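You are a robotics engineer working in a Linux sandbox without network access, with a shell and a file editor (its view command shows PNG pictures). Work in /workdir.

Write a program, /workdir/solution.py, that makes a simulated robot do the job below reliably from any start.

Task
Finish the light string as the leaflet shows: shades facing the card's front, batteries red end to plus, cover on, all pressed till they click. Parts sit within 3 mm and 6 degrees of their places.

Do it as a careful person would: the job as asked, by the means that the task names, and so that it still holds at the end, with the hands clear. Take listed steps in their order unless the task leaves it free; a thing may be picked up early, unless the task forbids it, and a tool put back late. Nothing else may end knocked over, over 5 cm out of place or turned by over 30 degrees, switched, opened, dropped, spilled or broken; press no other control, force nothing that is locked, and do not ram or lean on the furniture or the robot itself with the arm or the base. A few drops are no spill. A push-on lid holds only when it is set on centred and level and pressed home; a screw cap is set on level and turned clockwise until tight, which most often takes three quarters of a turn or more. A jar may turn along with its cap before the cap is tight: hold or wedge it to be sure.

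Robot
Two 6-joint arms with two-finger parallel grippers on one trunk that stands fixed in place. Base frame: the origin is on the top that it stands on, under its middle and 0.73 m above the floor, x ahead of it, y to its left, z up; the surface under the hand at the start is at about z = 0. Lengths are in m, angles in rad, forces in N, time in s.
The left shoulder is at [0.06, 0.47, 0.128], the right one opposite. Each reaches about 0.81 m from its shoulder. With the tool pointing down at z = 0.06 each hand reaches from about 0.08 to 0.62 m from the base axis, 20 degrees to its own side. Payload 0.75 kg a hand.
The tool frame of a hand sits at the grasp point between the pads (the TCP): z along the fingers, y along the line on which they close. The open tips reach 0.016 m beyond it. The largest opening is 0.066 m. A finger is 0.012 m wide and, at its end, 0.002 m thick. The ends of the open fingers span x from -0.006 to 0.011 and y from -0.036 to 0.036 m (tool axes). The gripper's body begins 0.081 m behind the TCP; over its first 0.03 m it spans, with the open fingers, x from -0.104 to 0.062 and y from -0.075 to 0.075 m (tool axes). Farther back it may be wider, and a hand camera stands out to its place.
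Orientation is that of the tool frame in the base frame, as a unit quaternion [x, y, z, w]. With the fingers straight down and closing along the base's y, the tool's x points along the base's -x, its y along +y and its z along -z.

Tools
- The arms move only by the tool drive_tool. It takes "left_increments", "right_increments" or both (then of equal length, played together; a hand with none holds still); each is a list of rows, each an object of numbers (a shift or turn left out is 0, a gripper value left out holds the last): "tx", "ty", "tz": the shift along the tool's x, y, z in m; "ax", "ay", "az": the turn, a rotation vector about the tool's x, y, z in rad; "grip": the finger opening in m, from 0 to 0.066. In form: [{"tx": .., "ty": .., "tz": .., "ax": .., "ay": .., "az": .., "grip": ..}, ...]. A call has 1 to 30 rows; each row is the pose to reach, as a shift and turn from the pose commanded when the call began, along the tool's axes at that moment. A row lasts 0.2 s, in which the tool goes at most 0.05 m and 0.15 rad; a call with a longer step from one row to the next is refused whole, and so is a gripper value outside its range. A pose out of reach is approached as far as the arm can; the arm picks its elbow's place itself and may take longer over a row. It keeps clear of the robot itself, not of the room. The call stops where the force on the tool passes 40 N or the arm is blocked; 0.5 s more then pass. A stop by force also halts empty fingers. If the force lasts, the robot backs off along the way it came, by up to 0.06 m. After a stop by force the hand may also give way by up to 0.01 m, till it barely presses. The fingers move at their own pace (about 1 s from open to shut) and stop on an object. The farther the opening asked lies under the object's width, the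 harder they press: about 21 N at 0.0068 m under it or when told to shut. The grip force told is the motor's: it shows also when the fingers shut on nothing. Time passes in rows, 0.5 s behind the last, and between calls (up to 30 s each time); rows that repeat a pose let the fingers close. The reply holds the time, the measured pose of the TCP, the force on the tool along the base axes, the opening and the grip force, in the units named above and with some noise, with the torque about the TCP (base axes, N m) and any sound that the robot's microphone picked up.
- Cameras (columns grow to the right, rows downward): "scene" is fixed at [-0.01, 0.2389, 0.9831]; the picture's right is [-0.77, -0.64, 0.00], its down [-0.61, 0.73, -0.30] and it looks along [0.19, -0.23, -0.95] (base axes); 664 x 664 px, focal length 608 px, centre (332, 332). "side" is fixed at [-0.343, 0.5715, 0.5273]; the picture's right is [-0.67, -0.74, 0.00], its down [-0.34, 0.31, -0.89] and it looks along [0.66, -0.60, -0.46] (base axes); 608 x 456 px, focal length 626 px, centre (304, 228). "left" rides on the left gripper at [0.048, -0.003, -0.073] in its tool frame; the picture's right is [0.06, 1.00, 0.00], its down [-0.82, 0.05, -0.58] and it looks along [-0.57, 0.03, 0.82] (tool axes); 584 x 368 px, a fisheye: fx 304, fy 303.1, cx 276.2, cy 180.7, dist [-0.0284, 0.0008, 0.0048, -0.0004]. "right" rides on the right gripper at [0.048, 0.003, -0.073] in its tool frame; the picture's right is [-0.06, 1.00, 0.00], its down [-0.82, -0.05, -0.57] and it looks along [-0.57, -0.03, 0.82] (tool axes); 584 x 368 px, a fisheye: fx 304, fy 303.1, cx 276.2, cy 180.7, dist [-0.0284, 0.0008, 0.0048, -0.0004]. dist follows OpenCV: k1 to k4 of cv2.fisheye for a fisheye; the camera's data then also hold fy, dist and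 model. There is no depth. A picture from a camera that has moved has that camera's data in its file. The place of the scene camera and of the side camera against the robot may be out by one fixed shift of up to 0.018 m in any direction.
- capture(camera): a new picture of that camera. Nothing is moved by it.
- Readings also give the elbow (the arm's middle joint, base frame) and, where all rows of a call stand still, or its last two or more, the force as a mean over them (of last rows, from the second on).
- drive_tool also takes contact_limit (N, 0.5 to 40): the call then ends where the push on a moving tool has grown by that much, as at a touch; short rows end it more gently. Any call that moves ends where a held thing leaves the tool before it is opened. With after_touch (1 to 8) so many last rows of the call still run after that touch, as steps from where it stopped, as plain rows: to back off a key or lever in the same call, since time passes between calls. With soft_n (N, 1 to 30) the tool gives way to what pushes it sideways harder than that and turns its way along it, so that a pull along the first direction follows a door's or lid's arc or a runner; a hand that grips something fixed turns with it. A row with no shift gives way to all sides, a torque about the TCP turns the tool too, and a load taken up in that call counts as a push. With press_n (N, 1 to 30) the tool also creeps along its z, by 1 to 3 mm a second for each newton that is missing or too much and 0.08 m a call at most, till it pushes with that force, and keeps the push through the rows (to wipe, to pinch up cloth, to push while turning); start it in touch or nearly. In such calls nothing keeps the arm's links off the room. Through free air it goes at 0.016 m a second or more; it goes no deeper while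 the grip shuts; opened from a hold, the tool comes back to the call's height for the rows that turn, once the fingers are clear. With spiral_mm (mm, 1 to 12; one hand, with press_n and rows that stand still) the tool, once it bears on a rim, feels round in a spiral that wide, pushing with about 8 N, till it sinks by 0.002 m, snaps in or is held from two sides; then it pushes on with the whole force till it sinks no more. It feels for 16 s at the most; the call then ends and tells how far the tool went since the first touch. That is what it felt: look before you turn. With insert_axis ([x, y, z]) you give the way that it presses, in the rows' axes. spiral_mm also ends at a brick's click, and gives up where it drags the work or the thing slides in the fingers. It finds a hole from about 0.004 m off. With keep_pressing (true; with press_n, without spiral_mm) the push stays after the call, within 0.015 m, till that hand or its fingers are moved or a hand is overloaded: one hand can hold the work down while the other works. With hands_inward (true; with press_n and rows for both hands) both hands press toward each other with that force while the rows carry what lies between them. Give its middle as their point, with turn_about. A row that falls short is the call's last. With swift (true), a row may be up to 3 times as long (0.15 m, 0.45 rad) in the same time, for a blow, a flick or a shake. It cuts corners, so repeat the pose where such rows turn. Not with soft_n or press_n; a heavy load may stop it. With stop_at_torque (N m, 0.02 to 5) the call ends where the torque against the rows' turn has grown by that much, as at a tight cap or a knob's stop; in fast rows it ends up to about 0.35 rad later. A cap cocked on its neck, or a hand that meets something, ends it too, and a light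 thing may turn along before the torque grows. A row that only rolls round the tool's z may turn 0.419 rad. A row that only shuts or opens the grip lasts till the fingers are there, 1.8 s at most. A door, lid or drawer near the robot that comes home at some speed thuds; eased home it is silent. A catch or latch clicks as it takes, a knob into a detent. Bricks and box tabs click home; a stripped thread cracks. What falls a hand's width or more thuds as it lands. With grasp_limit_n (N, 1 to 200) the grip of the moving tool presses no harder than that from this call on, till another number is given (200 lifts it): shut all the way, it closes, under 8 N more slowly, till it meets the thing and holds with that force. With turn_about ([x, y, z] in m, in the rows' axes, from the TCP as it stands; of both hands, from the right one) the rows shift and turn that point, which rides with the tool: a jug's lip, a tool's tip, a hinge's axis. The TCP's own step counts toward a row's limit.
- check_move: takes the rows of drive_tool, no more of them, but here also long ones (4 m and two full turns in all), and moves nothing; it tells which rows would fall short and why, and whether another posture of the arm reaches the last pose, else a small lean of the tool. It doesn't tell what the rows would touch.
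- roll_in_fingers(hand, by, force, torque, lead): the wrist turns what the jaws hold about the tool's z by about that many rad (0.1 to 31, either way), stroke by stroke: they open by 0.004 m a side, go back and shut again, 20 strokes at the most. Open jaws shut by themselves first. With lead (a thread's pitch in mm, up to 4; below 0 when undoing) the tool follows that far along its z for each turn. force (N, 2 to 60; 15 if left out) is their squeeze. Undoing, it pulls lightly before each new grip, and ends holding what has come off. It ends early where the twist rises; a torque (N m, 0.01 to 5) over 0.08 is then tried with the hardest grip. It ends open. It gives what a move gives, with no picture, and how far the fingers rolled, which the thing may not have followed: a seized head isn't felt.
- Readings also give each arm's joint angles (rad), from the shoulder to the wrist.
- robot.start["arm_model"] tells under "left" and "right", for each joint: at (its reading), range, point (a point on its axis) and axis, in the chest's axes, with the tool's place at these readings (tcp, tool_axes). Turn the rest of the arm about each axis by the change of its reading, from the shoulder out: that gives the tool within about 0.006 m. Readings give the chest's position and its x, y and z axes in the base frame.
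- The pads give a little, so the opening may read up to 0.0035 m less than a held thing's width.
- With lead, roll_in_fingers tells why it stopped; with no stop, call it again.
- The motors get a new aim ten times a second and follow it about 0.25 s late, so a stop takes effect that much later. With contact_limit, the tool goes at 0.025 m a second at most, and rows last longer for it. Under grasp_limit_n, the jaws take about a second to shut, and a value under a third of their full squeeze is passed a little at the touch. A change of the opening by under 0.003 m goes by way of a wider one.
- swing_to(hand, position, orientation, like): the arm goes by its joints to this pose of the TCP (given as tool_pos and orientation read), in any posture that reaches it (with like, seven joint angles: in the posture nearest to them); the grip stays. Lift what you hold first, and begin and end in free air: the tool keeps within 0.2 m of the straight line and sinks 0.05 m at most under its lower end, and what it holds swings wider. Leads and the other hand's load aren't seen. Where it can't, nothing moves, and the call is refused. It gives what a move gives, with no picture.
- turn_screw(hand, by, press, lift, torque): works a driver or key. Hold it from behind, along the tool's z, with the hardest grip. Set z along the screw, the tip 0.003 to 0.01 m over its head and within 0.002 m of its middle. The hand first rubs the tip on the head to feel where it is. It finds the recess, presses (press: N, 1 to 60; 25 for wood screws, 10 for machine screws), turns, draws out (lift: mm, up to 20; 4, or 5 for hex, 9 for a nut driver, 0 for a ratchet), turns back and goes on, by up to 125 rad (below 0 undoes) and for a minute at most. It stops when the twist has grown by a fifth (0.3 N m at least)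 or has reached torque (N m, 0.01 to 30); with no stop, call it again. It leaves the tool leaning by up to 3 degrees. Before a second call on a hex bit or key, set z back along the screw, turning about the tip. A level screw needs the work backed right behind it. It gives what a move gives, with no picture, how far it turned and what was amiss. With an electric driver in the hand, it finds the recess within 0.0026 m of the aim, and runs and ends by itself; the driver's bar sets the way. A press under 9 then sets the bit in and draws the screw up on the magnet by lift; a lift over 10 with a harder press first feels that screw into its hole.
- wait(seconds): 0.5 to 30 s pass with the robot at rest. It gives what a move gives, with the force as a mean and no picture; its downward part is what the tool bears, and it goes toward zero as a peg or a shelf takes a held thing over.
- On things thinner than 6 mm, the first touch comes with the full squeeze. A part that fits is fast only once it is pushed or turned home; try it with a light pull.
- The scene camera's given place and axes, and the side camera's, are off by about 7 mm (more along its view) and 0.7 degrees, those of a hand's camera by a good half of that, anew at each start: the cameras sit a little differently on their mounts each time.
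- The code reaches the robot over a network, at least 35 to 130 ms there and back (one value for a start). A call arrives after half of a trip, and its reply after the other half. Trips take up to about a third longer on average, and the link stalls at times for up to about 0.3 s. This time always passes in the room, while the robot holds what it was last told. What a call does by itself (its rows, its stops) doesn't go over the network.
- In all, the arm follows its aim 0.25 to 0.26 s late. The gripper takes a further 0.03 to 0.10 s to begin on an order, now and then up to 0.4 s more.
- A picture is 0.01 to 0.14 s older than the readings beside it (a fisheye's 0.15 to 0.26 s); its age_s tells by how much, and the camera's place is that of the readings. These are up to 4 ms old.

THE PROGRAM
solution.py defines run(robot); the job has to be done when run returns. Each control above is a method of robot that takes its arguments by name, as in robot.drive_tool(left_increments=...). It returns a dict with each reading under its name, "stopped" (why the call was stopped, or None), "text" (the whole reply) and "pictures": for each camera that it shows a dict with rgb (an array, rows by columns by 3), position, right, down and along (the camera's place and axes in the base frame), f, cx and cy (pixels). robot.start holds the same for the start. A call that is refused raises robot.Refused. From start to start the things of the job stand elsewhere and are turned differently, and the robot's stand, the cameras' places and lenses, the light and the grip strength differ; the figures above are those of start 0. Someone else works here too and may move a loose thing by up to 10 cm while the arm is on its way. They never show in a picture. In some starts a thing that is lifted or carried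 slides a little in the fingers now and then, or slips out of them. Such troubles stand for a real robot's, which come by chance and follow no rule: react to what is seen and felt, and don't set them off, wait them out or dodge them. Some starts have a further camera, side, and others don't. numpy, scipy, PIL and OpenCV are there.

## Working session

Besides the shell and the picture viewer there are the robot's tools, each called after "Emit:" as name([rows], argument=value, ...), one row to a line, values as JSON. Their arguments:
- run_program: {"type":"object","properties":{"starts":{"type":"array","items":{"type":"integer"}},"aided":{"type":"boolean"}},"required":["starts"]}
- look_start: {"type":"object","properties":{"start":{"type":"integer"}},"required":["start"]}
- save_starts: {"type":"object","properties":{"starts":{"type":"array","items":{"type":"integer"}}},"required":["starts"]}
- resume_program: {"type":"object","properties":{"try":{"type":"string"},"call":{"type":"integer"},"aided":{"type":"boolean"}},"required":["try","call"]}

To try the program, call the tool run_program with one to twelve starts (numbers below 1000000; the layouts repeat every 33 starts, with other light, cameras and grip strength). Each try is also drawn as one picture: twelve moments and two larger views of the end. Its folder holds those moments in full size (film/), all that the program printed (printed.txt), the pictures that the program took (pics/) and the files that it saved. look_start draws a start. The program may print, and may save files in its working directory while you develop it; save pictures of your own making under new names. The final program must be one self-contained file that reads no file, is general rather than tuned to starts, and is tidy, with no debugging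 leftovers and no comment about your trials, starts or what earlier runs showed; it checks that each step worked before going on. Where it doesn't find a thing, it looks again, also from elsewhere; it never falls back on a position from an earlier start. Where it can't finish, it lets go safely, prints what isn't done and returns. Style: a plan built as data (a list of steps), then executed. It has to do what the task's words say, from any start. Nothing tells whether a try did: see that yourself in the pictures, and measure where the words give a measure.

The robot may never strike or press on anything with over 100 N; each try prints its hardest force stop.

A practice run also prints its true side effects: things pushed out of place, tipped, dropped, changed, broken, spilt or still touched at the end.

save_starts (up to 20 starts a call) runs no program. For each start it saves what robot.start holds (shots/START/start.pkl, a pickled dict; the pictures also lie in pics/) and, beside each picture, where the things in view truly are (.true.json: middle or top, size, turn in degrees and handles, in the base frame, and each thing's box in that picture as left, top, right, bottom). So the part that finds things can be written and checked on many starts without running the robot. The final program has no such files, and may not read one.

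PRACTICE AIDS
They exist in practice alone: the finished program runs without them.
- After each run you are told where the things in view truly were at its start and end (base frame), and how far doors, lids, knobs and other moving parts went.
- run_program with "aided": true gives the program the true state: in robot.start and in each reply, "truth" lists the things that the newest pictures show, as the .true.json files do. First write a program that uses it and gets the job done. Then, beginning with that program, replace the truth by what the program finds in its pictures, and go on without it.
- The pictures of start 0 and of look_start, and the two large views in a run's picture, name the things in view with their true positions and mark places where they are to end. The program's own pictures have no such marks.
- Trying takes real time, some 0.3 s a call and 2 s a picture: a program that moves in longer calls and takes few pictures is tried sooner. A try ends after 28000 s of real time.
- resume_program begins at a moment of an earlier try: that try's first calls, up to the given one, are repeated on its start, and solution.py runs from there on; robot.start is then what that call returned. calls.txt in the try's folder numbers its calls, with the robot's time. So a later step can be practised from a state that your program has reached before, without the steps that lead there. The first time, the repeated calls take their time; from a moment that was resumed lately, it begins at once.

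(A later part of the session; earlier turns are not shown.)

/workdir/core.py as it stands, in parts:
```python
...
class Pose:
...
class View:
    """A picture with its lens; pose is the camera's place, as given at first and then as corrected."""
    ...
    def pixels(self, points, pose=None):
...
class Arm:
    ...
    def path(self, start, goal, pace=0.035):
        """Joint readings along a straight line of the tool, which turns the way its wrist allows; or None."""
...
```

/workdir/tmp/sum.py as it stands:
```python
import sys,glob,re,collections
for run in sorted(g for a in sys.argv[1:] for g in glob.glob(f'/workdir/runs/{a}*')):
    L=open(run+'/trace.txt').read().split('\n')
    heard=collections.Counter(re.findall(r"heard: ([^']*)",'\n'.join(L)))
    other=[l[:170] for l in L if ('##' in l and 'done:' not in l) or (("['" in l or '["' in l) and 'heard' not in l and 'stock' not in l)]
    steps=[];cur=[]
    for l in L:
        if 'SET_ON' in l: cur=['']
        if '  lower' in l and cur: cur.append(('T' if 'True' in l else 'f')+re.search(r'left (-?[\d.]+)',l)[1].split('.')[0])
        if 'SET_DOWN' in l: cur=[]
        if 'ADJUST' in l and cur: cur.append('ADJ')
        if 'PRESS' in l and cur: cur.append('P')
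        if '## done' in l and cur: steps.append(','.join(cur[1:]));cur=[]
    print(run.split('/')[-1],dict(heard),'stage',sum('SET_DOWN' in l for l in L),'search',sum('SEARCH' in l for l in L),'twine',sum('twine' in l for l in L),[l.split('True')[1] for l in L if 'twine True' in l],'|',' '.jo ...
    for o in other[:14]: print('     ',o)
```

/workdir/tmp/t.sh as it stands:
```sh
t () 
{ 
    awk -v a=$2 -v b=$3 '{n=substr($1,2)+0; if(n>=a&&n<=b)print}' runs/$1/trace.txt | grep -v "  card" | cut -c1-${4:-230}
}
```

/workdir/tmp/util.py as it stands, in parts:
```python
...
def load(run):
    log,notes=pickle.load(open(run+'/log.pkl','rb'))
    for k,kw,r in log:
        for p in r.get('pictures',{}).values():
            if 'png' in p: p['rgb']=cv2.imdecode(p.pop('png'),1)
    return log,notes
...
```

Emit:
run_program(starts=[3000,3001,3002,3003,3004,3005,3006,3007,3008,3009,3010,3011])

```text
start 3000: the program ran to its end; ended at 779 s after 687 calls; force stops 0; side effects: none; picture: runs/032_start3000/film.png
truly, at the start (base frame, m): pumpkin shade middle [0.173, 0.252, 0.02], turned -10.0 degrees; ghost shade middle [0.135, -0.188, 0.022], turned -85.0 degrees; cauldron shade middle [0.161, 0.321, 0.017], turned -74.0 degrees; pumpkin shade middle [0.428, -0.294, 0.02], turned -113.0 degrees; ghost shade middle [0.378, 0.233, 0.022], turned -44.0 degrees; cauldron shade middle [0.274, 0.263, 0.017], turned -92.0 degrees; battery middle [0.287, -0.294, 0.011], turned -88.0 degrees; battery middle [0.327, -0.287, 0.011], turned -90.0 degrees; battery cover middle [0.103, -0.307, 0.011], turned -37.0 degrees; light string card middle [0.275, -0.01, 0.024], turned -90.0 degrees; leaflet middle [0.54, -0.025, 0.133], turned -89.0 degrees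; ball of twine middle [0.213, 0.409, 0.036], turned -73.0 degrees
truly, at the end (base frame, m): pumpkin shade middle [0.253, 0.151, 0.036], turned -89.0 degrees; ghost shade middle [0.253, -0.033, 0.038], turned -89.0 degrees; cauldron shade middle [0.253, 0.059, 0.033], turned -13.0 degrees; pumpkin shade middle [0.297, 0.013, 0.036], turned -90.0 degrees; ghost shade middle [0.297, 0.105, 0.038], turned -91.0 degrees; cauldron shade middle [0.298, -0.079, 0.033], turned -92.0 degrees; battery middle [0.291, -0.147, 0.022], turned -90.0 degrees; battery middle [0.261, -0.147, 0.021], turned -90.0 degrees; battery cover middle [0.276, -0.147, 0.034], turned 89.0 degrees; ball of twine middle [0.213, 0.409, 0.036], turned -73.0 degrees
calls 688 pics 59 cpu 19

start 3001: the program ran to its end; ended at 917 s after 712 calls; force stops 0; side effects: none; picture: runs/032_start3001/film.png
truly, at the start (base frame, m): pumpkin shade middle [0.067, 0.222, 0.02], turned -47.0 degrees; ghost shade middle [0.092, -0.122, 0.022], turned 38.0 degrees; cauldron shade middle [0.072, 0.309, 0.017], turned -156.0 degrees; pumpkin shade middle [0.147, -0.363, 0.02], turned -106.0 degrees; ghost shade middle [0.205, 0.339, 0.022], turned -76.0 degrees; cauldron shade middle [0.344, 0.29, 0.017], turned -66.0 degrees; battery middle [0.237, -0.237, 0.011], turned -90.0 degrees; battery middle [0.28, -0.241, 0.011], turned -90.0 degrees; battery cover middle [0.098, -0.213, 0.011], turned -96.0 degrees; ball of twine middle [0.237, 0.476, 0.036], turned -71.0 degrees; leaflet middle [0.511, 0.114, 0.133], turned -96.0 degrees; light string card middle [0.225, 0.04, 0.024], turned -90.0 degrees
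truly, at the end (base frame, m): pumpkin shade middle [0.203, 0.2, 0.036], turned -90.0 degrees; ghost shade middle [0.203, 0.016, 0.038], turned -89.0 degrees; cauldron shade middle [0.203, 0.108, 0.033], turned -66.0 degrees; pumpkin shade middle [0.247, 0.062, 0.036], turned -90.0 degrees; ghost shade middle [0.247, 0.154, 0.038], turned -90.0 degrees; cauldron shade middle [0.247, -0.03, 0.033], turned -66.0 degrees; battery middle [0.241, -0.098, 0.021], turned -89.0 degrees; battery middle [0.211, -0.098, 0.021], turned -90.0 degrees; battery cover middle [0.226, -0.098, 0.034], turned 90.0 degrees; ball of twine middle [0.237, 0.476, 0.036], turned -71.0 degrees; leaflet middle [0.511, 0.114, 0.133], turned -96.0 degrees
calls 713 pics 66 cpu 26

start 3002: the program ran to its end; ended at 800 s after 687 calls; force stops 0; side effects: none; picture: runs/032_start3002/film.png
truly, at the start (base frame, m): pumpkin shade middle [0.149, 0.258, 0.02], turned 37.0 degrees; ghost shade middle [0.153, -0.147, 0.022], turned -89.0 degrees; cauldron shade middle [0.205, 0.328, 0.017], turned -91.0 degrees; pumpkin shade middle [0.342, -0.355, 0.02], turned -109.0 degrees; ghost shade middle [0.307, 0.3, 0.022], turned -26.0 degrees; cauldron shade middle [0.407, 0.262, 0.017], turned -88.0 degrees; battery middle [0.287, -0.287, 0.011], turned -90.0 degrees; battery middle [0.327, -0.287, 0.011], turned -90.0 degrees; battery cover middle [0.117, -0.349, 0.011], turned 146.0 degrees; light string card middle [0.275, -0.01, 0.024], turned -90.0 degrees; leaflet middle [0.601, 0.04, 0.133], turned -97.0 degrees; ball of twine middle [0.257, 0.421, 0.036], turned -111.0 degrees
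truly, at the end (base frame, m): pumpkin shade middle [0.253, 0.151, 0.036], turned -90.0 degrees; ghost shade middle [0.252, -0.033, 0.038], turned -90.0 degrees; cauldron shade middle [0.252, 0.059, 0.033], turned -92.0 degrees; pumpkin shade middle [0.296, 0.013, 0.036], turned -90.0 degrees; ghost shade middle [0.297, 0.105, 0.038], turned -90.0 degrees; cauldron shade middle [0.296, -0.079, 0.033], turned -57.0 degrees; battery middle [0.29, -0.147, 0.022], turned -90.0 degrees; battery middle [0.26, -0.147, 0.022], turned -90.0 degrees; battery cover middle [0.274, -0.147, 0.034], turned -90.0 degrees; ball of twine middle [0.257, 0.421, 0.036], turned -111.0 degrees
calls 688 pics 66 cpu 24

start 3003: the program ran to its end; ended at 803 s after 676 calls; force stops 0; side effects: none; picture: runs/032_start3003/film.png
truly, at the start (base frame, m): pumpkin shade middle [0.231, 0.269, 0.02], turned 175.0 degrees; ghost shade middle [0.17, -0.234, 0.022], turned -85.0 degrees; cauldron shade middle [0.157, 0.301, 0.017], turned -120.0 degrees; pumpkin shade middle [0.412, -0.254, 0.02], turned -137.0 degrees; ghost shade middle [0.374, 0.323, 0.022], turned 52.0 degrees; cauldron shade middle [0.311, 0.223, 0.017], turned -76.0 degrees; battery middle [0.287, -0.287, 0.011], turned -90.0 degrees; battery middle [0.327, -0.287, 0.011], turned -90.0 degrees; battery cover middle [0.151, -0.359, 0.011], turned -103.0 degrees; light string card middle [0.275, -0.01, 0.024], turned -90.0 degrees; leaflet middle [0.528, 0.078, 0.133], turned -86.0 degrees; ball of twine middle [0.274, 0.428, 0.036], turned -111.0 degrees
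truly, at the end (base frame, m): pumpkin shade middle [0.253, 0.15, 0.036], turned -89.0 degrees; ghost shade middle [0.253, -0.034, 0.038], turned -90.0 degrees; cauldron shade middle [0.253, 0.058, 0.033], turned -61.0 degrees; pumpkin shade middle [0.297, 0.012, 0.036], turned -90.0 degrees; ghost shade middle [0.297, 0.104, 0.038], turned -90.0 degrees; cauldron shade middle [0.297, -0.08, 0.033], turned -2.0 degrees; battery middle [0.29, -0.148, 0.021], turned -90.0 degrees; battery middle [0.26, -0.148, 0.021], turned -90.0 degrees; battery cover middle [0.275, -0.148, 0.034], turned -91.0 degrees; ball of twine middle [0.274, 0.428, 0.036], turned -111.0 degrees; leaflet middle [0.528, 0.078, 0.133], turned -86.0 degrees
calls 677 pics 64 cpu 21

start 3004: the program ran to its end; ended at 700 s after 619 calls; force stops 0; side effects: none; picture: runs/032_start3004/film.png
truly, at the start (base frame, m): pumpkin shade middle [0.146, 0.265, 0.02], turned -43.0 degrees; ghost shade middle [0.21, -0.197, 0.022], turned -134.0 degrees; cauldron shade middle [0.177, 0.36, 0.017], turned -145.0 degrees; pumpkin shade middle [0.307, -0.327, 0.02], turned -57.0 degrees; ghost shade middle [0.319, 0.349, 0.022], turned 9.0 degrees; cauldron shade middle [0.413, 0.227, 0.017], turned 30.0 degrees; battery middle [0.287, -0.237, 0.011], turned -90.0 degrees; battery middle [0.327, -0.237, 0.011], turned -90.0 degrees; battery cover middle [0.177, -0.312, 0.011], turned -90.0 degrees; light string card middle [0.275, 0.04, 0.024], turned -90.0 degrees; leaflet middle [0.541, -0.091, 0.133], turned -97.0 degrees; ball of twine middle [0.248, 0.487, 0.036], turned -96.0 degrees
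truly, at the end (base frame, m): pumpkin shade middle [0.253, 0.2, 0.036], turned -89.0 degrees; ghost shade middle [0.253, 0.016, 0.038], turned -90.0 degrees; cauldron shade middle [0.253, 0.108, 0.033], turned -101.0 degrees; pumpkin shade middle [0.297, 0.062, 0.036], turned -90.0 degrees; ghost shade middle [0.297, 0.154, 0.038], turned -90.0 degrees; cauldron shade middle [0.297, -0.03, 0.033], turned 30.0 degrees; battery middle [0.29, -0.098, 0.021], turned -90.0 degrees; battery middle [0.26, -0.098, 0.021], turned -90.0 degrees; battery cover middle [0.274, -0.098, 0.034], turned 90.0 degrees; ball of twine middle [0.248, 0.487, 0.036], turned -96.0 degrees; leaflet middle [0.541, -0.091, 0.133], turned -97.0 degrees
calls 620 pics 59 cpu 19

start 3005: the program ran to its end; ended at 961 s after 865 calls; force stops 0; side effects: none; picture: runs/032_start3005/film.png
truly, at the start (base frame, m): pumpkin shade middle [0.109, 0.184, 0.02], turned -67.0 degrees; ghost shade middle [0.177, -0.17, 0.022], turned -92.0 degrees; cauldron shade middle [0.144, 0.299, 0.017], turned -124.0 degrees; pumpkin shade middle [0.385, -0.305, 0.02], turned -139.0 degrees; ghost shade middle [0.347, 0.28, 0.022], turned -68.0 degrees; cauldron shade middle [0.409, 0.266, 0.017], turned -99.0 degrees; battery middle [0.287, -0.287, 0.011], turned -90.0 degrees; battery middle [0.326, -0.282, 0.011], turned -90.0 degrees; battery cover middle [0.17, -0.382, 0.011], turned -90.0 degrees; light string card middle [0.275, -0.01, 0.024], turned -90.0 degrees; leaflet middle [0.607, -0.002, 0.133], turned -89.0 degrees; ball of twine middle [0.296, 0.409, 0.036], turned -95.0 degrees
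truly, at the end (base frame, m): pumpkin shade middle [0.253, 0.15, 0.036], turned -90.0 degrees; ghost shade middle [0.253, -0.034, 0.038], turned -91.0 degrees; cauldron shade middle [0.253, 0.058, 0.033], turned -63.0 degrees; pumpkin shade middle [0.297, 0.012, 0.036], turned -90.0 degrees; ghost shade middle [0.297, 0.104, 0.038], turned -90.0 degrees; cauldron shade middle [0.297, -0.08, 0.033], turned -100.0 degrees; battery middle [0.29, -0.148, 0.021], turned -91.0 degrees; battery middle [0.26, -0.148, 0.022], turned -90.0 degrees; battery cover middle [0.275, -0.148, 0.034], turned -90.0 degrees; ball of twine middle [0.296, 0.409, 0.036], turned -95.0 degrees
[774] fit the cover: the cover does not go onto its place
calls 866 pics 73 cpu 25

start 3006: the program ran to its end; ended at 784 s after 642 calls; force stops 0; side effects: none; picture: runs/032_start3006/film.png
truly, at the start (base frame, m): pumpkin shade middle [0.112, 0.116, 0.02], turned -97.0 degrees; ghost shade middle [0.177, -0.238, 0.022], turned -6.0 degrees; cauldron shade middle [0.171, 0.228, 0.017], turned -170.0 degrees; pumpkin shade middle [0.209, -0.311, 0.02], turned 18.0 degrees; ghost shade middle [0.305, 0.278, 0.022], turned -62.0 degrees; cauldron shade middle [0.235, 0.251, 0.017], turned -60.0 degrees; battery middle [0.287, -0.287, 0.011], turned -90.0 degrees; battery middle [0.327, -0.287, 0.011], turned -90.0 degrees; battery cover middle [0.197, -0.444, 0.011], turned -177.0 degrees; leaflet middle [0.52, 0.019, 0.133], turned -94.0 degrees; light string card middle [0.275, -0.01, 0.024], turned -90.0 degrees; ball of twine middle [0.204, 0.41, 0.036], turned -80.0 degrees
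truly, at the end (base frame, m): pumpkin shade middle [0.253, 0.15, 0.036], turned -90.0 degrees; ghost shade middle [0.253, -0.034, 0.038], turned -89.0 degrees; cauldron shade middle [0.253, 0.058, 0.033], turned -170.0 degrees; pumpkin shade middle [0.297, 0.012, 0.036], turned -90.0 degrees; ghost shade middle [0.297, 0.104, 0.038], turned -90.0 degrees; cauldron shade middle [0.297, -0.08, 0.033], turned -59.0 degrees; battery middle [0.291, -0.148, 0.021], turned -90.0 degrees; battery middle [0.261, -0.148, 0.021], turned -90.0 degrees; battery cover middle [0.275, -0.148, 0.034], turned 90.0 degrees; ball of twine middle [0.204, 0.41, 0.036], turned -80.0 degrees
calls 643 pics 60 cpu 19

start 3007: the program ran to its end; ended at 829 s after 671 calls; force stops 0; side effects: none; picture: runs/032_start3007/film.png
truly, at the start (base frame, m): pumpkin shade middle [0.131, 0.246, 0.02], turned 102.0 degrees; ghost shade middle [0.164, -0.095, 0.022], turned -54.0 degrees; cauldron shade middle [0.167, 0.359, 0.017], turned -86.0 degrees; pumpkin shade middle [0.406, -0.252, 0.02], turned -149.0 degrees; ghost shade middle [0.297, 0.364, 0.022], turned -29.0 degrees; cauldron shade middle [0.259, 0.297, 0.017], turned -124.0 degrees; battery middle [0.287, -0.237, 0.011], turned -90.0 degrees; battery middle [0.327, -0.247, 0.011], turned -81.0 degrees; battery cover middle [0.118, -0.323, 0.011], turned -95.0 degrees; light string card middle [0.275, 0.04, 0.024], turned -90.0 degrees; leaflet middle [0.526, 0.113, 0.133], turned -88.0 degrees; ball of twine middle [0.236, 0.464, 0.036], turned -104.0 degrees
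truly, at the end (base frame, m): pumpkin shade middle [0.254, 0.201, 0.036], turned -90.0 degrees; ghost shade middle [0.254, 0.017, 0.038], turned -90.0 degrees; cauldron shade middle [0.254, 0.109, 0.033], turned -42.0 degrees; pumpkin shade middle [0.298, 0.063, 0.036], turned -90.0 degrees; ghost shade middle [0.298, 0.155, 0.038], turned -90.0 degrees; cauldron shade middle [0.298, -0.029, 0.033], turned -124.0 degrees; battery middle [0.291, -0.097, 0.021], turned -90.0 degrees; battery middle [0.261, -0.097, 0.021], turned -89.0 degrees; battery cover middle [0.276, -0.097, 0.034], turned 90.0 degrees; ball of twine middle [0.236, 0.464, 0.036], turned -104.0 degrees; leaflet middle [0.526, 0.113, 0.133], turned -88.0 degrees
calls 672 pics 60 cpu 20

start 3008: the program ran to its end; ended at 714 s after 647 calls; force stops 0; side effects: none; picture: runs/032_start3008/film.png
truly, at the start (base frame, m): pumpkin shade middle [0.146, 0.177, 0.02], turned -90.0 degrees; ghost shade middle [0.124, -0.207, 0.022], turned -134.0 degrees; cauldron shade middle [0.231, 0.328, 0.017], turned -74.0 degrees; pumpkin shade middle [0.447, -0.287, 0.02], turned -142.0 degrees; ghost shade middle [0.208, 0.245, 0.022], turned -59.0 degrees; cauldron shade middle [0.302, 0.23, 0.017], turned -69.0 degrees; battery middle [0.287, -0.287, 0.011], turned -90.0 degrees; battery middle [0.327, -0.287, 0.011], turned -90.0 degrees; battery cover middle [0.085, -0.317, 0.011], turned -53.0 degrees; leaflet middle [0.503, 0.121, 0.133], turned -94.0 degrees; light string card middle [0.275, -0.01, 0.024], turned -90.0 degrees; ball of twine middle [0.247, 0.445, 0.036], turned -91.0 degrees
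truly, at the end (base frame, m): pumpkin shade middle [0.253, 0.15, 0.036], turned -90.0 degrees; ghost shade middle [0.253, -0.034, 0.038], turned -90.0 degrees; cauldron shade middle [0.253, 0.058, 0.033], turned -74.0 degrees; pumpkin shade middle [0.297, 0.012, 0.036], turned -90.0 degrees; ghost shade middle [0.297, 0.104, 0.038], turned -90.0 degrees; cauldron shade middle [0.297, -0.08, 0.033], turned -25.0 degrees; battery middle [0.291, -0.148, 0.021], turned -90.0 degrees; battery middle [0.261, -0.148, 0.021], turned -91.0 degrees; battery cover middle [0.276, -0.148, 0.034], turned 90.0 degrees; ball of twine middle [0.247, 0.445, 0.036], turned -91.0 degrees; leaflet middle [0.503, 0.121, 0.133], turned -94.0 degrees
calls 648 pics 62 cpu 20

start 3009: the program ran to its end; ended at 815 s after 686 calls; force stops 0; side effects: none; picture: runs/032_start3009/film.png
truly, at the start (base frame, m): pumpkin shade middle [0.084, 0.264, 0.02], turned -118.0 degrees; ghost shade middle [0.144, -0.247, 0.022], turned -105.0 degrees; cauldron shade middle [0.15, 0.317, 0.017], turned -91.0 degrees; pumpkin shade middle [0.389, -0.387, 0.02], turned -117.0 degrees; ghost shade middle [0.229, 0.338, 0.022], turned -44.0 degrees; cauldron shade middle [0.285, 0.254, 0.017], turned -92.0 degrees; battery middle [0.237, -0.287, 0.011], turned -90.0 degrees; battery middle [0.276, -0.289, 0.011], turned -90.0 degrees; battery cover middle [0.045, -0.289, 0.011], turned -51.0 degrees; light string card middle [0.225, -0.01, 0.024], turned -90.0 degrees; leaflet middle [0.464, 0.069, 0.133], turned -87.0 degrees; ball of twine middle [0.225, 0.42, 0.036], turned -91.0 degrees
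truly, at the end (base frame, m): pumpkin shade middle [0.203, 0.15, 0.036], turned -90.0 degrees; ghost shade middle [0.202, -0.034, 0.038], turned -88.0 degrees; cauldron shade middle [0.203, 0.058, 0.033], turned -31.0 degrees; pumpkin shade middle [0.247, 0.012, 0.036], turned -90.0 degrees; ghost shade middle [0.247, 0.104, 0.038], turned -90.0 degrees; cauldron shade middle [0.246, -0.08, 0.033], turned -92.0 degrees; battery middle [0.239, -0.148, 0.021], turned -90.0 degrees; battery middle [0.209, -0.148, 0.022], turned -91.0 degrees; battery cover middle [0.224, -0.148, 0.034], turned 90.0 degrees; ball of twine middle [0.225, 0.42, 0.036], turned -91.0 degrees; leaflet middle [0.464, 0.069, 0.133], turned -87.0 degrees
calls 687 pics 61 cpu 20

start 3010: the program ran to its end; ended at 826 s after 685 calls; force stops 0; side effects: none; picture: runs/032_start3010/film.png
truly, at the start (base frame, m): pumpkin shade middle [0.165, 0.131, 0.02], turned -65.0 degrees; ghost shade middle [0.142, -0.257, 0.022], turned -99.0 degrees; cauldron shade middle [0.166, 0.25, 0.017], turned -73.0 degrees; pumpkin shade middle [0.435, -0.432, 0.02], turned -94.0 degrees; ghost shade middle [0.385, 0.312, 0.022], turned 15.0 degrees; cauldron shade middle [0.325, 0.226, 0.017], turned -109.0 degrees; battery middle [0.287, -0.337, 0.011], turned -90.0 degrees; battery middle [0.327, -0.337, 0.011], turned -90.0 degrees; battery cover middle [0.192, -0.399, 0.011], turned -79.0 degrees; light string card middle [0.275, -0.06, 0.024], turned -90.0 degrees; leaflet middle [0.538, -0.161, 0.133], turned -104.0 degrees; ball of twine middle [0.283, 0.385, 0.036], turned -100.0 degrees
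truly, at the end (base frame, m): pumpkin shade middle [0.253, 0.099, 0.036], turned -90.0 degrees; ghost shade middle [0.252, -0.085, 0.038], turned -89.0 degrees; cauldron shade middle [0.253, 0.007, 0.033], turned -74.0 degrees; pumpkin shade middle [0.296, -0.039, 0.036], turned -89.0 degrees; ghost shade middle [0.297, 0.053, 0.038], turned -90.0 degrees; cauldron shade middle [0.296, -0.131, 0.033], turned -107.0 degrees; battery middle [0.289, -0.199, 0.021], turned -90.0 degrees; battery middle [0.259, -0.199, 0.021], turned -90.0 degrees; battery cover middle [0.274, -0.199, 0.034], turned 90.0 degrees; ball of twine middle [0.283, 0.385, 0.036], turned -100.0 degrees; leaflet middle [0.538, -0.161, 0.133], turned -104.0 degrees; light string card middle [0.274, -0.061, 0.024], turned -90.0 degrees
calls 686 pics 62 cpu 21

start 3011: the program ran to its end; ended at 753 s after 662 calls; force stops 0; side effects: none; picture: runs/032_start3011/film.png
truly, at the start (base frame, m): pumpkin shade middle [0.177, 0.235, 0.02], turned -78.0 degrees; ghost shade middle [0.239, -0.321, 0.022], turned -99.0 degrees; cauldron shade middle [0.15, 0.33, 0.017], turned -73.0 degrees; pumpkin shade middle [0.28, -0.392, 0.02], turned -147.0 degrees; ghost shade middle [0.306, 0.329, 0.022], turned -84.0 degrees; cauldron shade middle [0.31, 0.234, 0.017], turned -112.0 degrees; battery middle [0.287, -0.287, 0.011], turned -90.0 degrees; battery middle [0.327, -0.287, 0.011], turned -90.0 degrees; battery cover middle [0.12, -0.322, 0.011], turned -76.0 degrees; leaflet middle [0.476, -0.054, 0.133], turned -96.0 degrees; light string card middle [0.275, -0.01, 0.024], turned -90.0 degrees; ball of twine middle [0.227, 0.41, 0.036], turned -97.0 degrees
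truly, at the end (base frame, m): pumpkin shade middle [0.253, 0.15, 0.036], turned -89.0 degrees; ghost shade middle [0.253, -0.034, 0.038], turned -90.0 degrees; cauldron shade middle [0.253, 0.058, 0.033], turned -13.0 degrees; pumpkin shade middle [0.297, 0.012, 0.036], turned -90.0 degrees; ghost shade middle [0.297, 0.104, 0.038], turned -91.0 degrees; cauldron shade middle [0.297, -0.08, 0.033], turned -113.0 degrees; battery middle [0.29, -0.148, 0.022], turned -90.0 degrees; battery middle [0.261, -0.148, 0.022], turned -90.0 degrees; battery cover middle [0.276, -0.148, 0.034], turned -91.0 degrees; ball of twine middle [0.227, 0.41, 0.036], turned -97.0 degrees; leaflet middle [0.476, -0.054, 0.133], turned -96.0 degrees
calls 663 pics 59 cpu 19
```

```bash
cd /workdir; python3 tmp/sum.py 032; . tmp/t.sh; grep -n "SET_ON.*\|lower\|PRESS\|##" runs/032_start3005/trace.txt | tail -28 | cut -c1-210; grep -h "CARD SHIFTS" runs/032_*/trace.txt
```

```text
032_start3000 {'snap': 9} stage 2 search 0 twine 1 [' [218.8 412.1   0. ]'] | T0 T0 T0 T-0 f11,T-0 T0 f2,P,T-0 f3,P,T-1 T-0
032_start3001 {'snap': 9} stage 1 search 0 twine 1 [' [224.4 481.1   0. ]'] | T0 T-0 T1 T0 f11,f13,T-0 T0 f2,P,T-0 f10,f3,P,T-0 T-0
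032_start3002 {'snap': 9} stage 3 search 0 twine 1 [' [241.3 416.9   0. ]'] | T-0 T0 f13,T1 T1 T0 T0 f3,P,T0 f3,P,T-0 T-0
032_start3003 {'snap': 9} stage 2 search 0 twine 1 [' [272.8 432.2   0. ]'] | T0 f12,T0 T-0 T2 T0 T0 f3,P,T-0 f3,P,T-0 T0
032_start3004 {'snap': 9} stage 2 search 0 twine 1 [' [251.1 488.    0. ]'] | T0 T-0 T1 T0 T-0 T-0 f5,P,T0 f3,P,T0 T0
032_start3005 {'snap': 9} stage 3 search 0 twine 1 [' [305. 397.   0.]'] | T0 T0 T0 T0 T-0 T-0 f2,P,T-0 f3,P,T0 T0
      [774] ## fit the cover: the cover does not go onto its place
032_start3006 {'snap': 9} stage 1 search 0 twine 1 [' [210.1 415.3   0. ]'] | f12,T0 T-0 T0 T0 T-0 T-0 f10,f3,P,T-0 f2,P,T-0 f6,T-0
032_start3007 {'snap': 9} stage 2 search 0 twine 1 [' [237.9 479.9   0. ]'] | T0 T0 T1 T1 T-0 T0 f2,P,T-1 f2,P,T-0 T0
032_start3008 {'snap': 9} stage 2 search 0 twine 1 [' [240.  432.4   0. ]'] | T0 T0 T1 T0 T0 T0 f11,f3,P,T-0 f2,P,T-0 T0
032_start3009 {'snap': 9} stage 2 search 0 twine 1 [' [214.1 420.9   0. ]'] | T-0 T0 T0 f13,T0 T0 T-0 f4,P,T-0 f4,P,T-0 f6,f6,T0
032_start3010 {'snap': 9} stage 3 search 0 twine 1 [' [295.6 385.1   0. ]'] | T0 T0 T1 T1 T-0 T0 f3,P,T0 f3,P,T0 f6,f2
032_start3011 {'snap': 9} stage 2 search 0 twine 1 [' [249.  399.1   0. ]'] | T0 T0 T0 T0 T-0 f12,T0 f10,f4,P,T1 f3,P,T0 T0
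184:[464]   lower True left -0.7 miss [-1.1 -0.   0.5] z [55.6 52.5 51.  49.3 48.8 48.9 46.9 44.5 44.6] Fz [0.2 1.2 1.4 1.6 2.  1.4 4.3 6.9 7.6 6.7 4. ]
188:[468] ## done: fit the rear battery
195:[486]   lower False left 0.9 miss [-0.1 -0.2 -0.9] z [24.  22.2 20.5 20.4 20.4] Fz [ 1.   2.   5.2 13.1  9.5]
197:[488] SET_ON right [ 271.2 -160.7   14.5] yaw 0.3 
202:[515]   lower False left 3.7 miss [-0.9 -2.5 -2.9] z [46.2 43.9 43.5 42.8 38.8 37.7 36.9 36.4 35.7] Fz [2.3 1.  0.  0.6 3.  1.1 2.4 5.4 5.3 3.4 3.3 5.2 6.3 5.6]
205:[517] PRESS right   
208:[534]   lower True left 0.5 miss [-1.2 -0.1 -0.4] z [57.1 55.5 53.6 51.2 49.4 48.9 47.7 45.7 45.6] Fz [1.4 1.9 1.9 2.1 2.3 5.1 7.6 7.9 4.3]
212:[538] ## done: fit the front battery
219:[568]   lower False left 1.1 miss [ 0.2 -0.3 -1.2] z [26.8 24.6 24.1 24.2] Fz [ 1.1  3.8 14.3 10.9]
224:[579]   lower False left 22.7 miss [  3.    1.5 -22.8] z [51.7 50.6 50.3 50.4] Fz [ 5.8 13.9 26.  17.2]
230:[598]   lower False left -0.2 miss [ 0.5 -0.6  0.2] z [29.4 27.3 26.2 26.1 26.2] Fz [ 1.9  0.8  4.6 12.3  2.6]
232:[600] SET_ON right [ 286.2 -160.6   22.5] yaw 0.3 
237:[624]   lower False left 6.0 miss [-1.5 -0.7 -6. ] z [60.1 59.1 56.5 55.2 55.  55. ] Fz [1.6 1.4 2.  3.5 7.2 5.6]
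241:[646]   lower False left 7.4 miss [-0.  -0.7 -7.4] z [60.5 58.5 57.2 56.7 56.  55.9] Fz [2.8 1.9 4.  5.5 9.2 5.6]
245:[667]   lower False left 9.5 miss [-0.6 -1.1 -9.5] z [59.1 58.9 58.8 57.9 57.7 57.7] Fz [1.7 0.8 1.1 3.1 6.3 4. ]
249:[687]   lower False left 5.6 miss [-1.3 -1.  -5.6] z [62.4 61.4 60.4 58.2 55.9 54.2 53.9 53.9] Fz [2.  0.5 2.  1.7 2.  2.7 7.3 4.3]
253:[704]   lower False left 7.9 miss [-0.8 -1.  -7.9] z [60.4 59.1 57.5 57.3 57.1 56.5 56.5] Fz [1.1 2.1 2.4 5.1 6.4 9.5 3.5]
257:[718]   lower False left 5.7 miss [-0.9 -0.4 -5.7] z [60.9 58.8 56.2 54.6 54.5 54.3 54.3] Fz [1.5 1.5 2.7 2.3 5.9 7.1 5. ]
261:[736]   lower False left 8.4 miss [-0.5 -1.2 -8.5] z [60.  59.1 59.  57.9 57.3 56.9 57. ] Fz [1.6 1.7 0.2 1.5 3.6 7.  3.1]
265:[755]   lower False left 8.7 miss [-0.9 -1.2 -8.8] z [62.2 60.3 58.  57.6 57.4 57.5] Fz [1.6 2.3 1.5 6.8 8.1 4.8]
269:[773]   lower False left 5.9 miss [-0.7 -0.5 -5.8] z [60.1 58.1 56.6 54.8 54.5 54.4 54.3] Fz [2.  2.3 1.8 2.3 4.9 8.5 3.6]
271:[774] ## fit the cover: the cover does not go onto its place
277:[794]   lower False left -0.7 miss [-0.3 -0.8  0.6] z [44.  41.  37.9 34.8 31.7 29.2 27.1 26.5 26.6] Fz [ 1.6  1.9  2.1  2.3  1.6  1.2  1.9  1.6  5.8 15.6  4.7]
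287:[828]   lower False left 1.0 miss [ 0.1  0.5 -1. ] z [31.9 29.3 27.1 26.6 26.6] Fz [2.7 1.6 2.1 9.4 6.4]
289:[830] SET_ON right [ 286.2 -160.6   22.5] yaw 0.3 
295:[857]   lower True left 0.0 miss [-0.9 -1.2  0.1] z [63.  60.4 59.6 59.3 57.6 54.1 52.4 52.3] Fz [0.8 2.1 4.6 6.1 4.  2.8 2.  3.8]
301:[862] ## done: fit the cover
304:[865] ## done: see that the card lies in its holder
[687] CARD SHIFTS [0.3 0.4 0.  0.7 0.6 0. ]
[712] CARD SHIFTS [-0.2 -0.8  0.   0.8 -0.2  0. ]
[687] CARD SHIFTS [-0.5  0.4  0.  -0.6  0.7  0. ]
[676] CARD SHIFTS [ 0.  -0.4  0.   0.1  0.   0. ]
[619] CARD SHIFTS [-0.4 -0.2  0.  -0.6  0.1  0. ]
[865] CARD SHIFTS [ 0.3 -0.2  0.  -0.5  0.3  0. ]
[642] CARD SHIFTS [-0.2 -0.5 -0.   0.6 -0.5  0. ]
[671] CARD SHIFTS [0.5 0.5 0.  0.7 0.6 0. ]
[647] CARD SHIFTS [ 0.2 -0.1  0.   0.6 -0.   0. ]
[686] CARD SHIFTS [-0.6 -0.7  0.  -0.5  0.2  0. ]
[685] CARD SHIFTS [-0.6 -0.8  0.  -0.5 -0.5  0. ]
[662] CARD SHIFTS [-0.  -0.   0.   0.6  0.2  0. ]
```

View /workdir/runs/032_start3005/film.png

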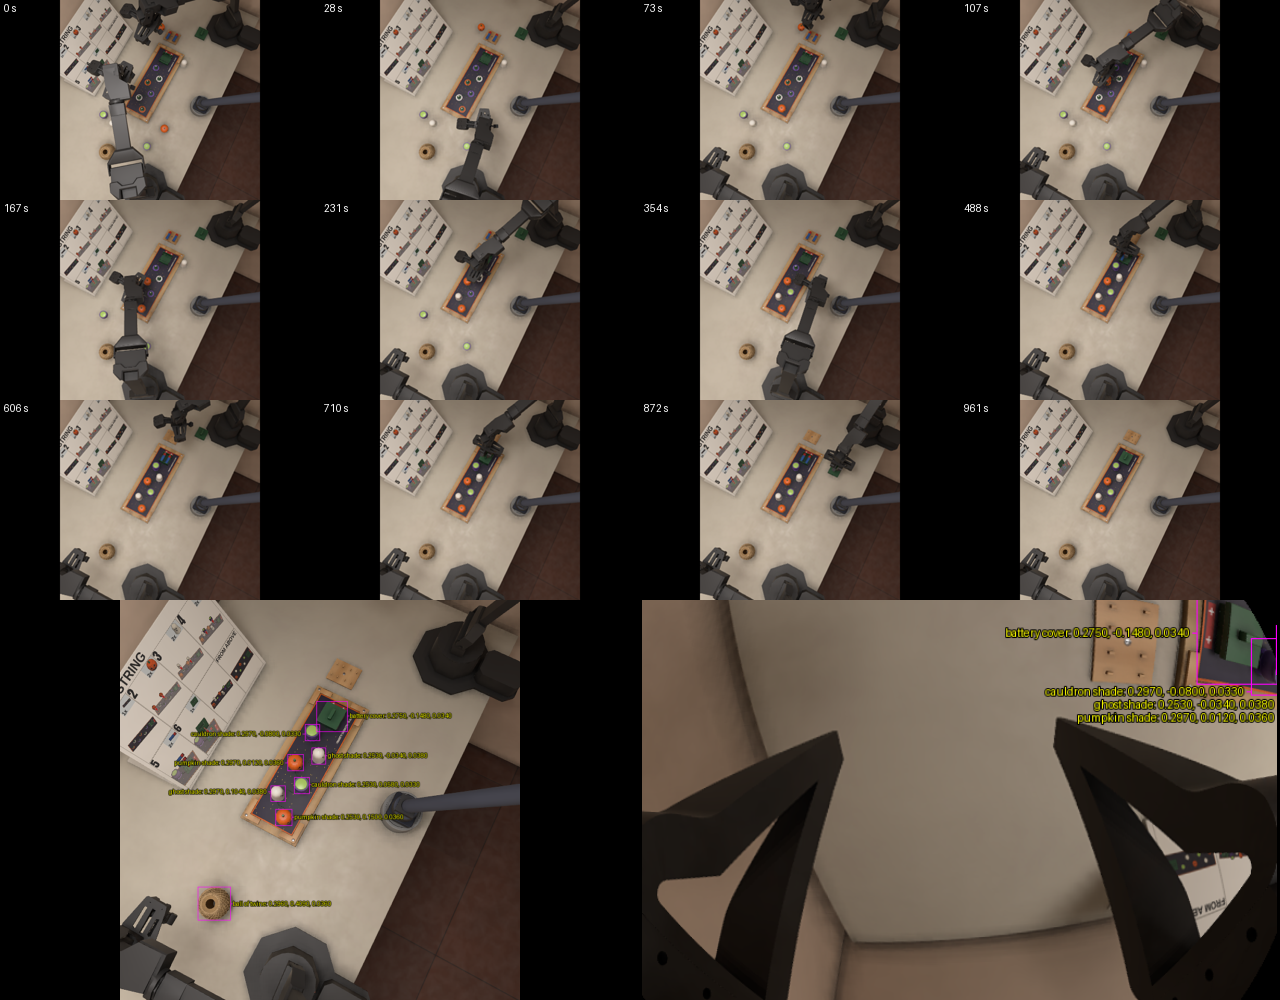

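```bash
cd /workdir; . tmp/t.sh; t 032_start3005 538 670 190; echo; t 032_start3005 774 865 190; echo; grep -A30 "done: fit the front battery" runs/032_start3010/trace.txt | tail -16 | cut -c1-190;  tail -22 runs/032_start3010/trace.txt | cut -c1-190
```

```text
[538]    fit inspect battery share 0.94 moved [12.7  0.1 15.7 -0.2 -1.4 -1.8] at [ 271.  -162.1   12.7]
[538] INSPECT [ 0.   0.  15.7 -0.2 -1.4 -1.8]
[538] ## done: fit the front battery
[538] STUDY right cover [ 181.4 -392.1    0. ] yaw 0.0
[541]    locate True cover share 0.96 moved [ 6.1  0.  -3.2 -1. ] at [ 181.5 -395.3   -1. ] yaw 0.4
[554] PICK cover [ 181.5 -395.3   -1. ] yaw 0.4 right [ 181.5 -395.3   -1. ] yaw -179.6 [-15. -15.   0.   0.]
[558]    locate True cover share 0.92 moved [ 0.7  0.3  1.  -0.1] at [ 181.7 -394.3   -1.1] yaw -179.6
[568]   lower False left 1.1 miss [ 0.2 -0.3 -1.2] z [26.8 24.6 24.1 24.2] Fz [ 1.1  3.8 14.3 10.9]
[569]   grip 0 -> 0.0094 tool [ 183.8 -388.6   26.6] Fz 6.7
[570] SET_DOWN right right
[574]    load cover n 13 share 0.77 moved [  17.  -767.9   10.5  -13.1   -1.    -1.5] at [-14.3  -1.   25.5]
[579]   lower False left 22.7 miss [  3.    1.5 -22.8] z [51.7 50.6 50.3 50.4] Fz [ 5.8 13.9 26.  17.2]
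[580]   grip 0.0233 -> 0.0229 tool [ 101.3 -185.7   49.2] Fz -1.3
[581]   let go [ 105.6 -191.2   20.8] yaw 44.8
[582] PICK cover [ 105.6 -191.2    0. ] yaw 44.8 right [ 105.6 -191.2    0. ] yaw 44.8 [0. 0. 0. 0.]
[585]    locate True cover share 0.97 moved [-2.1  2.4 -2.9 -0.4] at [ 108.  -194.1   -0.4] yaw 44.7
[598]   lower False left -0.2 miss [ 0.5 -0.6  0.2] z [29.4 27.3 26.2 26.1 26.2] Fz [ 1.9  0.8  4.6 12.3  2.6]
[599]   grip 0 -> 0.0089 tool [ 110.1 -195.4   26. ] Fz 4.9
[600] SET_ON right [ 286.2 -160.6   22.5] yaw 0.3 
[603]    load cover n 1 share 0.85 moved [ -4.9 -17.    0.8  -0.2  -0.    0.2] at [ 3.  -0.  26.7]
[611]    load cover n 1 share 0.73 moved [ 0.8 -3.8 -1.9  0.1 -0.  -0.1] at [ 3.1 -0.  26.6]
[624]   lower False left 6.0 miss [-1.5 -0.7 -6. ] z [60.1 59.1 56.5 55.2 55.  55. ] Fz [1.6 1.4 2.  3.5 7.2 5.6]
[625]   lift [0. 0. 8.] went [ 0.  -1.2  7. ] F [ 2.8  3.7 -1.4]
[633]    load cover n 1 share 0.80 moved [ -0.8 -16.   -7.3   0.7   0.   -0.4] at [ 3.8 -0.  26.2]
[646]   lower False left 7.4 miss [-0.  -0.7 -7.4] z [60.5 58.5 57.2 56.7 56.  55.9] Fz [2.8 1.9 4.  5.5 9.2 5.6]
[647]   lift [0.  0.  6.6] went [-1.1 -0.2  6. ] F [ 3.4  4.1 -0.7]
[654]    load cover n 1 share 0.86 moved [ -7.2 -31.1   2.9   0.4   0.2  -0.2] at [ 4.2  0.1 26. ]
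[667]   lower False left 9.5 miss [-0.6 -1.1 -9.5] z [59.1 58.9 58.8 57.9 57.7 57.7] Fz [1.7 0.8 1.1 3.1 6.3 4. ]
[668]   lift [0. 0. 5.] went [-0.3 -0.   5. ] F [ 2.3  3.1 -1.5]

[774]   lift [0.  0.  8.1] went [-1.6 -0.5  8.9] F [ 3.1  3.  -1.3]
[774] ## fit the cover: the cover does not go onto its place
[774] RECOVER
[776] WITHDRAW right
[778] SET_DOWN right right
[782]    load cover n 1 share 0.86 moved [ 0.6 44.7  2.  -1.  -0.2  0.4] at [ 2.3 -0.  26.7]
[794]   lower False left -0.7 miss [-0.3 -0.8  0.6] z [44.  41.  37.9 34.8 31.7 29.2 27.1 26.5 26.6] Fz [ 1.6  1.9  2.1  2.3  1.6  1.2  1.9  1.6  5.8 15.6  4.7]
[795]   grip 0.0229 -> 0.0233 tool [ 120.  -181.9   26.3] Fz 0.1
[796]   let go [ 120.2 -179.2   -0.6] yaw 0.2
[813] PICK cover [ 120.2 -179.2    0. ] yaw 0.2 right [ 120.2 -179.2    0. ] yaw -179.8 [0. 0. 0. 0.]
[816]    locate True cover share 0.86 moved [ 6.7  1.  -1.5 -0.2] at [ 121.3 -180.8   -0.2] yaw -179.4
[828]   lower False left 1.0 miss [ 0.1  0.5 -1. ] z [31.9 29.3 27.1 26.6 26.6] Fz [2.7 1.6 2.1 9.4 6.4]
[829]   grip 0 -> 0.0093 tool [ 121.7 -178.3   27.3] Fz 6.8
[830] SET_ON right [ 286.2 -160.6   22.5] yaw 0.3 
[834]    load cover n 1 share 0.94 moved [-3.1  7.5 -1.7  0.7 -0.1  0.5] at [ 3.9 -0.1 27. ]
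[842]    load cover n 1 share 0.96 moved [ 4.1  1.6 -1.8  0.  -0.1  2.8] at [ 3.9 -0.2 29.8]
[856]     ['heard: snap']
[857]   lower True left 0.0 miss [-0.9 -1.2  0.1] z [63.  60.4 59.6 59.3 57.6 54.1 52.4 52.3] Fz [0.8 2.1 4.6 6.1 4.  2.8 2.  3.8]
[858]   grip 0.0233 -> 0.0228 tool [ 286.7 -163.9   52.4] Fz 0.0
[859]   let go [ 286.7 -159.8   22.5] yaw 0.2
[862]    fit inspect cover share 0.78 moved [ 1.4 -1.7 -0.7 -0.1  0.  -0.2] at [ 286.1 -160.6   22.3]
[862] INSPECT [ 0.   0.  -0.7 -0.1  0.  -0.2]
[862] ## done: fit the cover
[865] CARD SHIFTS [ 0.3 -0.2  0.  -0.5  0.3  0. ]
[865] ## done: see that the card lies in its holder

[617] PICK cover [ 119.9 -178.6    0. ] yaw -0.1 right [ 119.9 -178.6    0. ] yaw 179.9 [0. 0. 0. 0.]
[620]    card 99 [-0.6 -5.8  7.3  0.4 -0.7 -1.4]
[620]    locate True cover share 0.89 moved [-5.8  2.  -5.3 -0.7] at [ 121.9 -183.9   -0.7] yaw 179.5
[628]   lower False left 0.9 miss [-0.5  0.7 -0.9] z [30.8 28.5 26.4 26.3 26.3] Fz [ 2.5  2.1  1.4 11.7  7.9]
[629]   grip 0 -> 0.009 tool [ 123.4 -181.1   26.6] Fz 5.9
[630] SET_ON right [ 287.3 -198.4   22.5] yaw -0.1 
[634]    load cover n 1 share 0.68 moved [  1.  -15.5   0.9   0.8  -0.4  -0. ] at [ 4.  -0.4 26.5]
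[634]    card 35 [ 1.3  0.  -2.1 -0.   0.1  0.2]
[637]    load cover n 1 share 0.75 moved [  2.  -24.3  -1.2   0.8   0.   -0.4] at [ 4.8 -0.3 26.1]
[637]    card 56 [ 0.  -0.  -0.2  0.   0.  -0.2]
[655]   lower False left 6.7 miss [-0.9 -0.3 -6.8] z [57.3 57.  56.5 56.  55.3 54.2 54.1 53.9 54. ] Fz [1.1 2.4 0.8 1.5 1.3 0.7 3.  3.9 5.4 8.3 4.5]
[656]   lift [0.  0.  7.3] went [ 0.5 -1.1  6.8] F [ 2.5  3.2 -1.8]
[659]    load cover n 1 share 0.83 moved [  1.3 -28.3   1.3   0.5   0.1   0. ] at [ 5.2 -0.3 26.1]
[659]    card 55 [ 0.3  0.1 -0.1 -0.1  0.   0. ]
[677]   lower False left 2.3 miss [-2.6 -2.8 -2.2] z [56.9 56.3 53.3 53.  52.7 51.6 50.2 49.1 49. ] Fz [ 1.6  4.2  4.3  6.5  2.8  4.7  8.2  8.7  9.7 12.9  8.5]
[678]     ['heard: snap']
[628]   lower False left 0.9 miss [-0.5  0.7 -0.9] z [30.8 28.5 26.4 26.3 26.3] Fz [ 2.5  2.1  1.4 11.7  7.9]
[629]   grip 0 -> 0.009 tool [ 123.4 -181.1   26.6] Fz 5.9
[630] SET_ON right [ 287.3 -198.4   22.5] yaw -0.1 
[634]    load cover n 1 share 0.68 moved [  1.  -15.5   0.9   0.8  -0.4  -0. ] at [ 4.  -0.4 26.5]
[634]    card 35 [ 1.3  0.  -2.1 -0.   0.1  0.2]
[637]    load cover n 1 share 0.75 moved [  2.  -24.3  -1.2   0.8   0.   -0.4] at [ 4.8 -0.3 26.1]
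[637]    card 56 [ 0.  -0.  -0.2  0.   0.  -0.2]
[655]   lower False left 6.7 miss [-0.9 -0.3 -6.8] z [57.3 57.  56.5 56.  55.3 54.2 54.1 53.9 54. ] Fz [1.1 2.4 0.8 1.5 1.3 0.7 3.  3.9 5.4 8.3 4.5]
[656]   lift [0.  0.  7.3] went [ 0.5 -1.1  6.8] F [ 2.5  3.2 -1.8]
[659]    load cover n 1 share 0.83 moved [  1.3 -28.3   1.3   0.5   0.1   0. ] at [ 5.2 -0.3 26.1]
[659]    card 55 [ 0.3  0.1 -0.1 -0.1  0.   0. ]
[677]   lower False left 2.3 miss [-2.6 -2.8 -2.2] z [56.9 56.3 53.3 53.  52.7 51.6 50.2 49.1 49. ] Fz [ 1.6  4.2  4.3  6.5  2.8  4.7  8.2  8.7  9.7 12.9  8.5]
[678]     ['heard: snap']
[678]   grip 0.023 -> 0.0227 tool [ 291.1 -201.9   50.4] Fz 4.2
[679]   let go [ 289.5 -194.6   24.9] yaw 0.5
[682]    card 102 [-1.4 -0.1  0.7  0.1  0.7  0. ]
[682]    fit inspect cover share 0.73 moved [ 3.1  1.7 -5.  -0.1  0.8  0.9] at [ 287.2 -197.5   23.4]
[682] INSPECT [ 0.   0.  -5.  -0.1  0.8  0.9]
[682] ## done: fit the cover
[685]    card 197 [ 3.1 -4.8  1.6 -4.9 -3.4 -1.2]
[685] CARD SHIFTS [-0.6 -0.8  0.  -0.5 -0.5  0. ]
[685] ## done: see that the card lies in its holder
```

```bash
cd /workdir; rm -f tmp/a.png; cat > tmp/x4.py <<'EOF'
import glob,pickle,cv2,numpy as np,sys
sys.path.insert(0,'/workdir');import core
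tiles=[]
for run in sorted(glob.glob('/workdir/runs/032_*')):
    log,notes=pickle.load(open(run+'/log.pkl','rb'))
    fits=[n for n in notes if n['t']=='fit' and n['kind']=='cauldron' and n['by']=='inspect']
    for n in fits[:2]:
        p=dict(log[n['call']][2]['pictures'][n['arm']]);p['rgb']=cv2.imdecode(p.pop('png'),1)
        v=core.View(p);v.pose=core.Pose(*n['cam'])
        u=v.pixels(n['pose'][1]+[0,0,.016])
        t=cv2.getRectSubPix(p['rgb'],(110,110),tuple(map(float,u)))
        t=(255*(t/255.)**.7).astype(np.uint8)
        tiles.append(cv2.resize(t,(220,220),interpolation=cv2.INTER_CUBIC)[...,::-1])
cv2.imwrite('/workdir/tmp/a.png',np.vstack([np.hstack(tiles[i:i+6]) for i in range(0,24,6)]))
EOF
python3 tmp/x4.py
```

```text
(no output)
```

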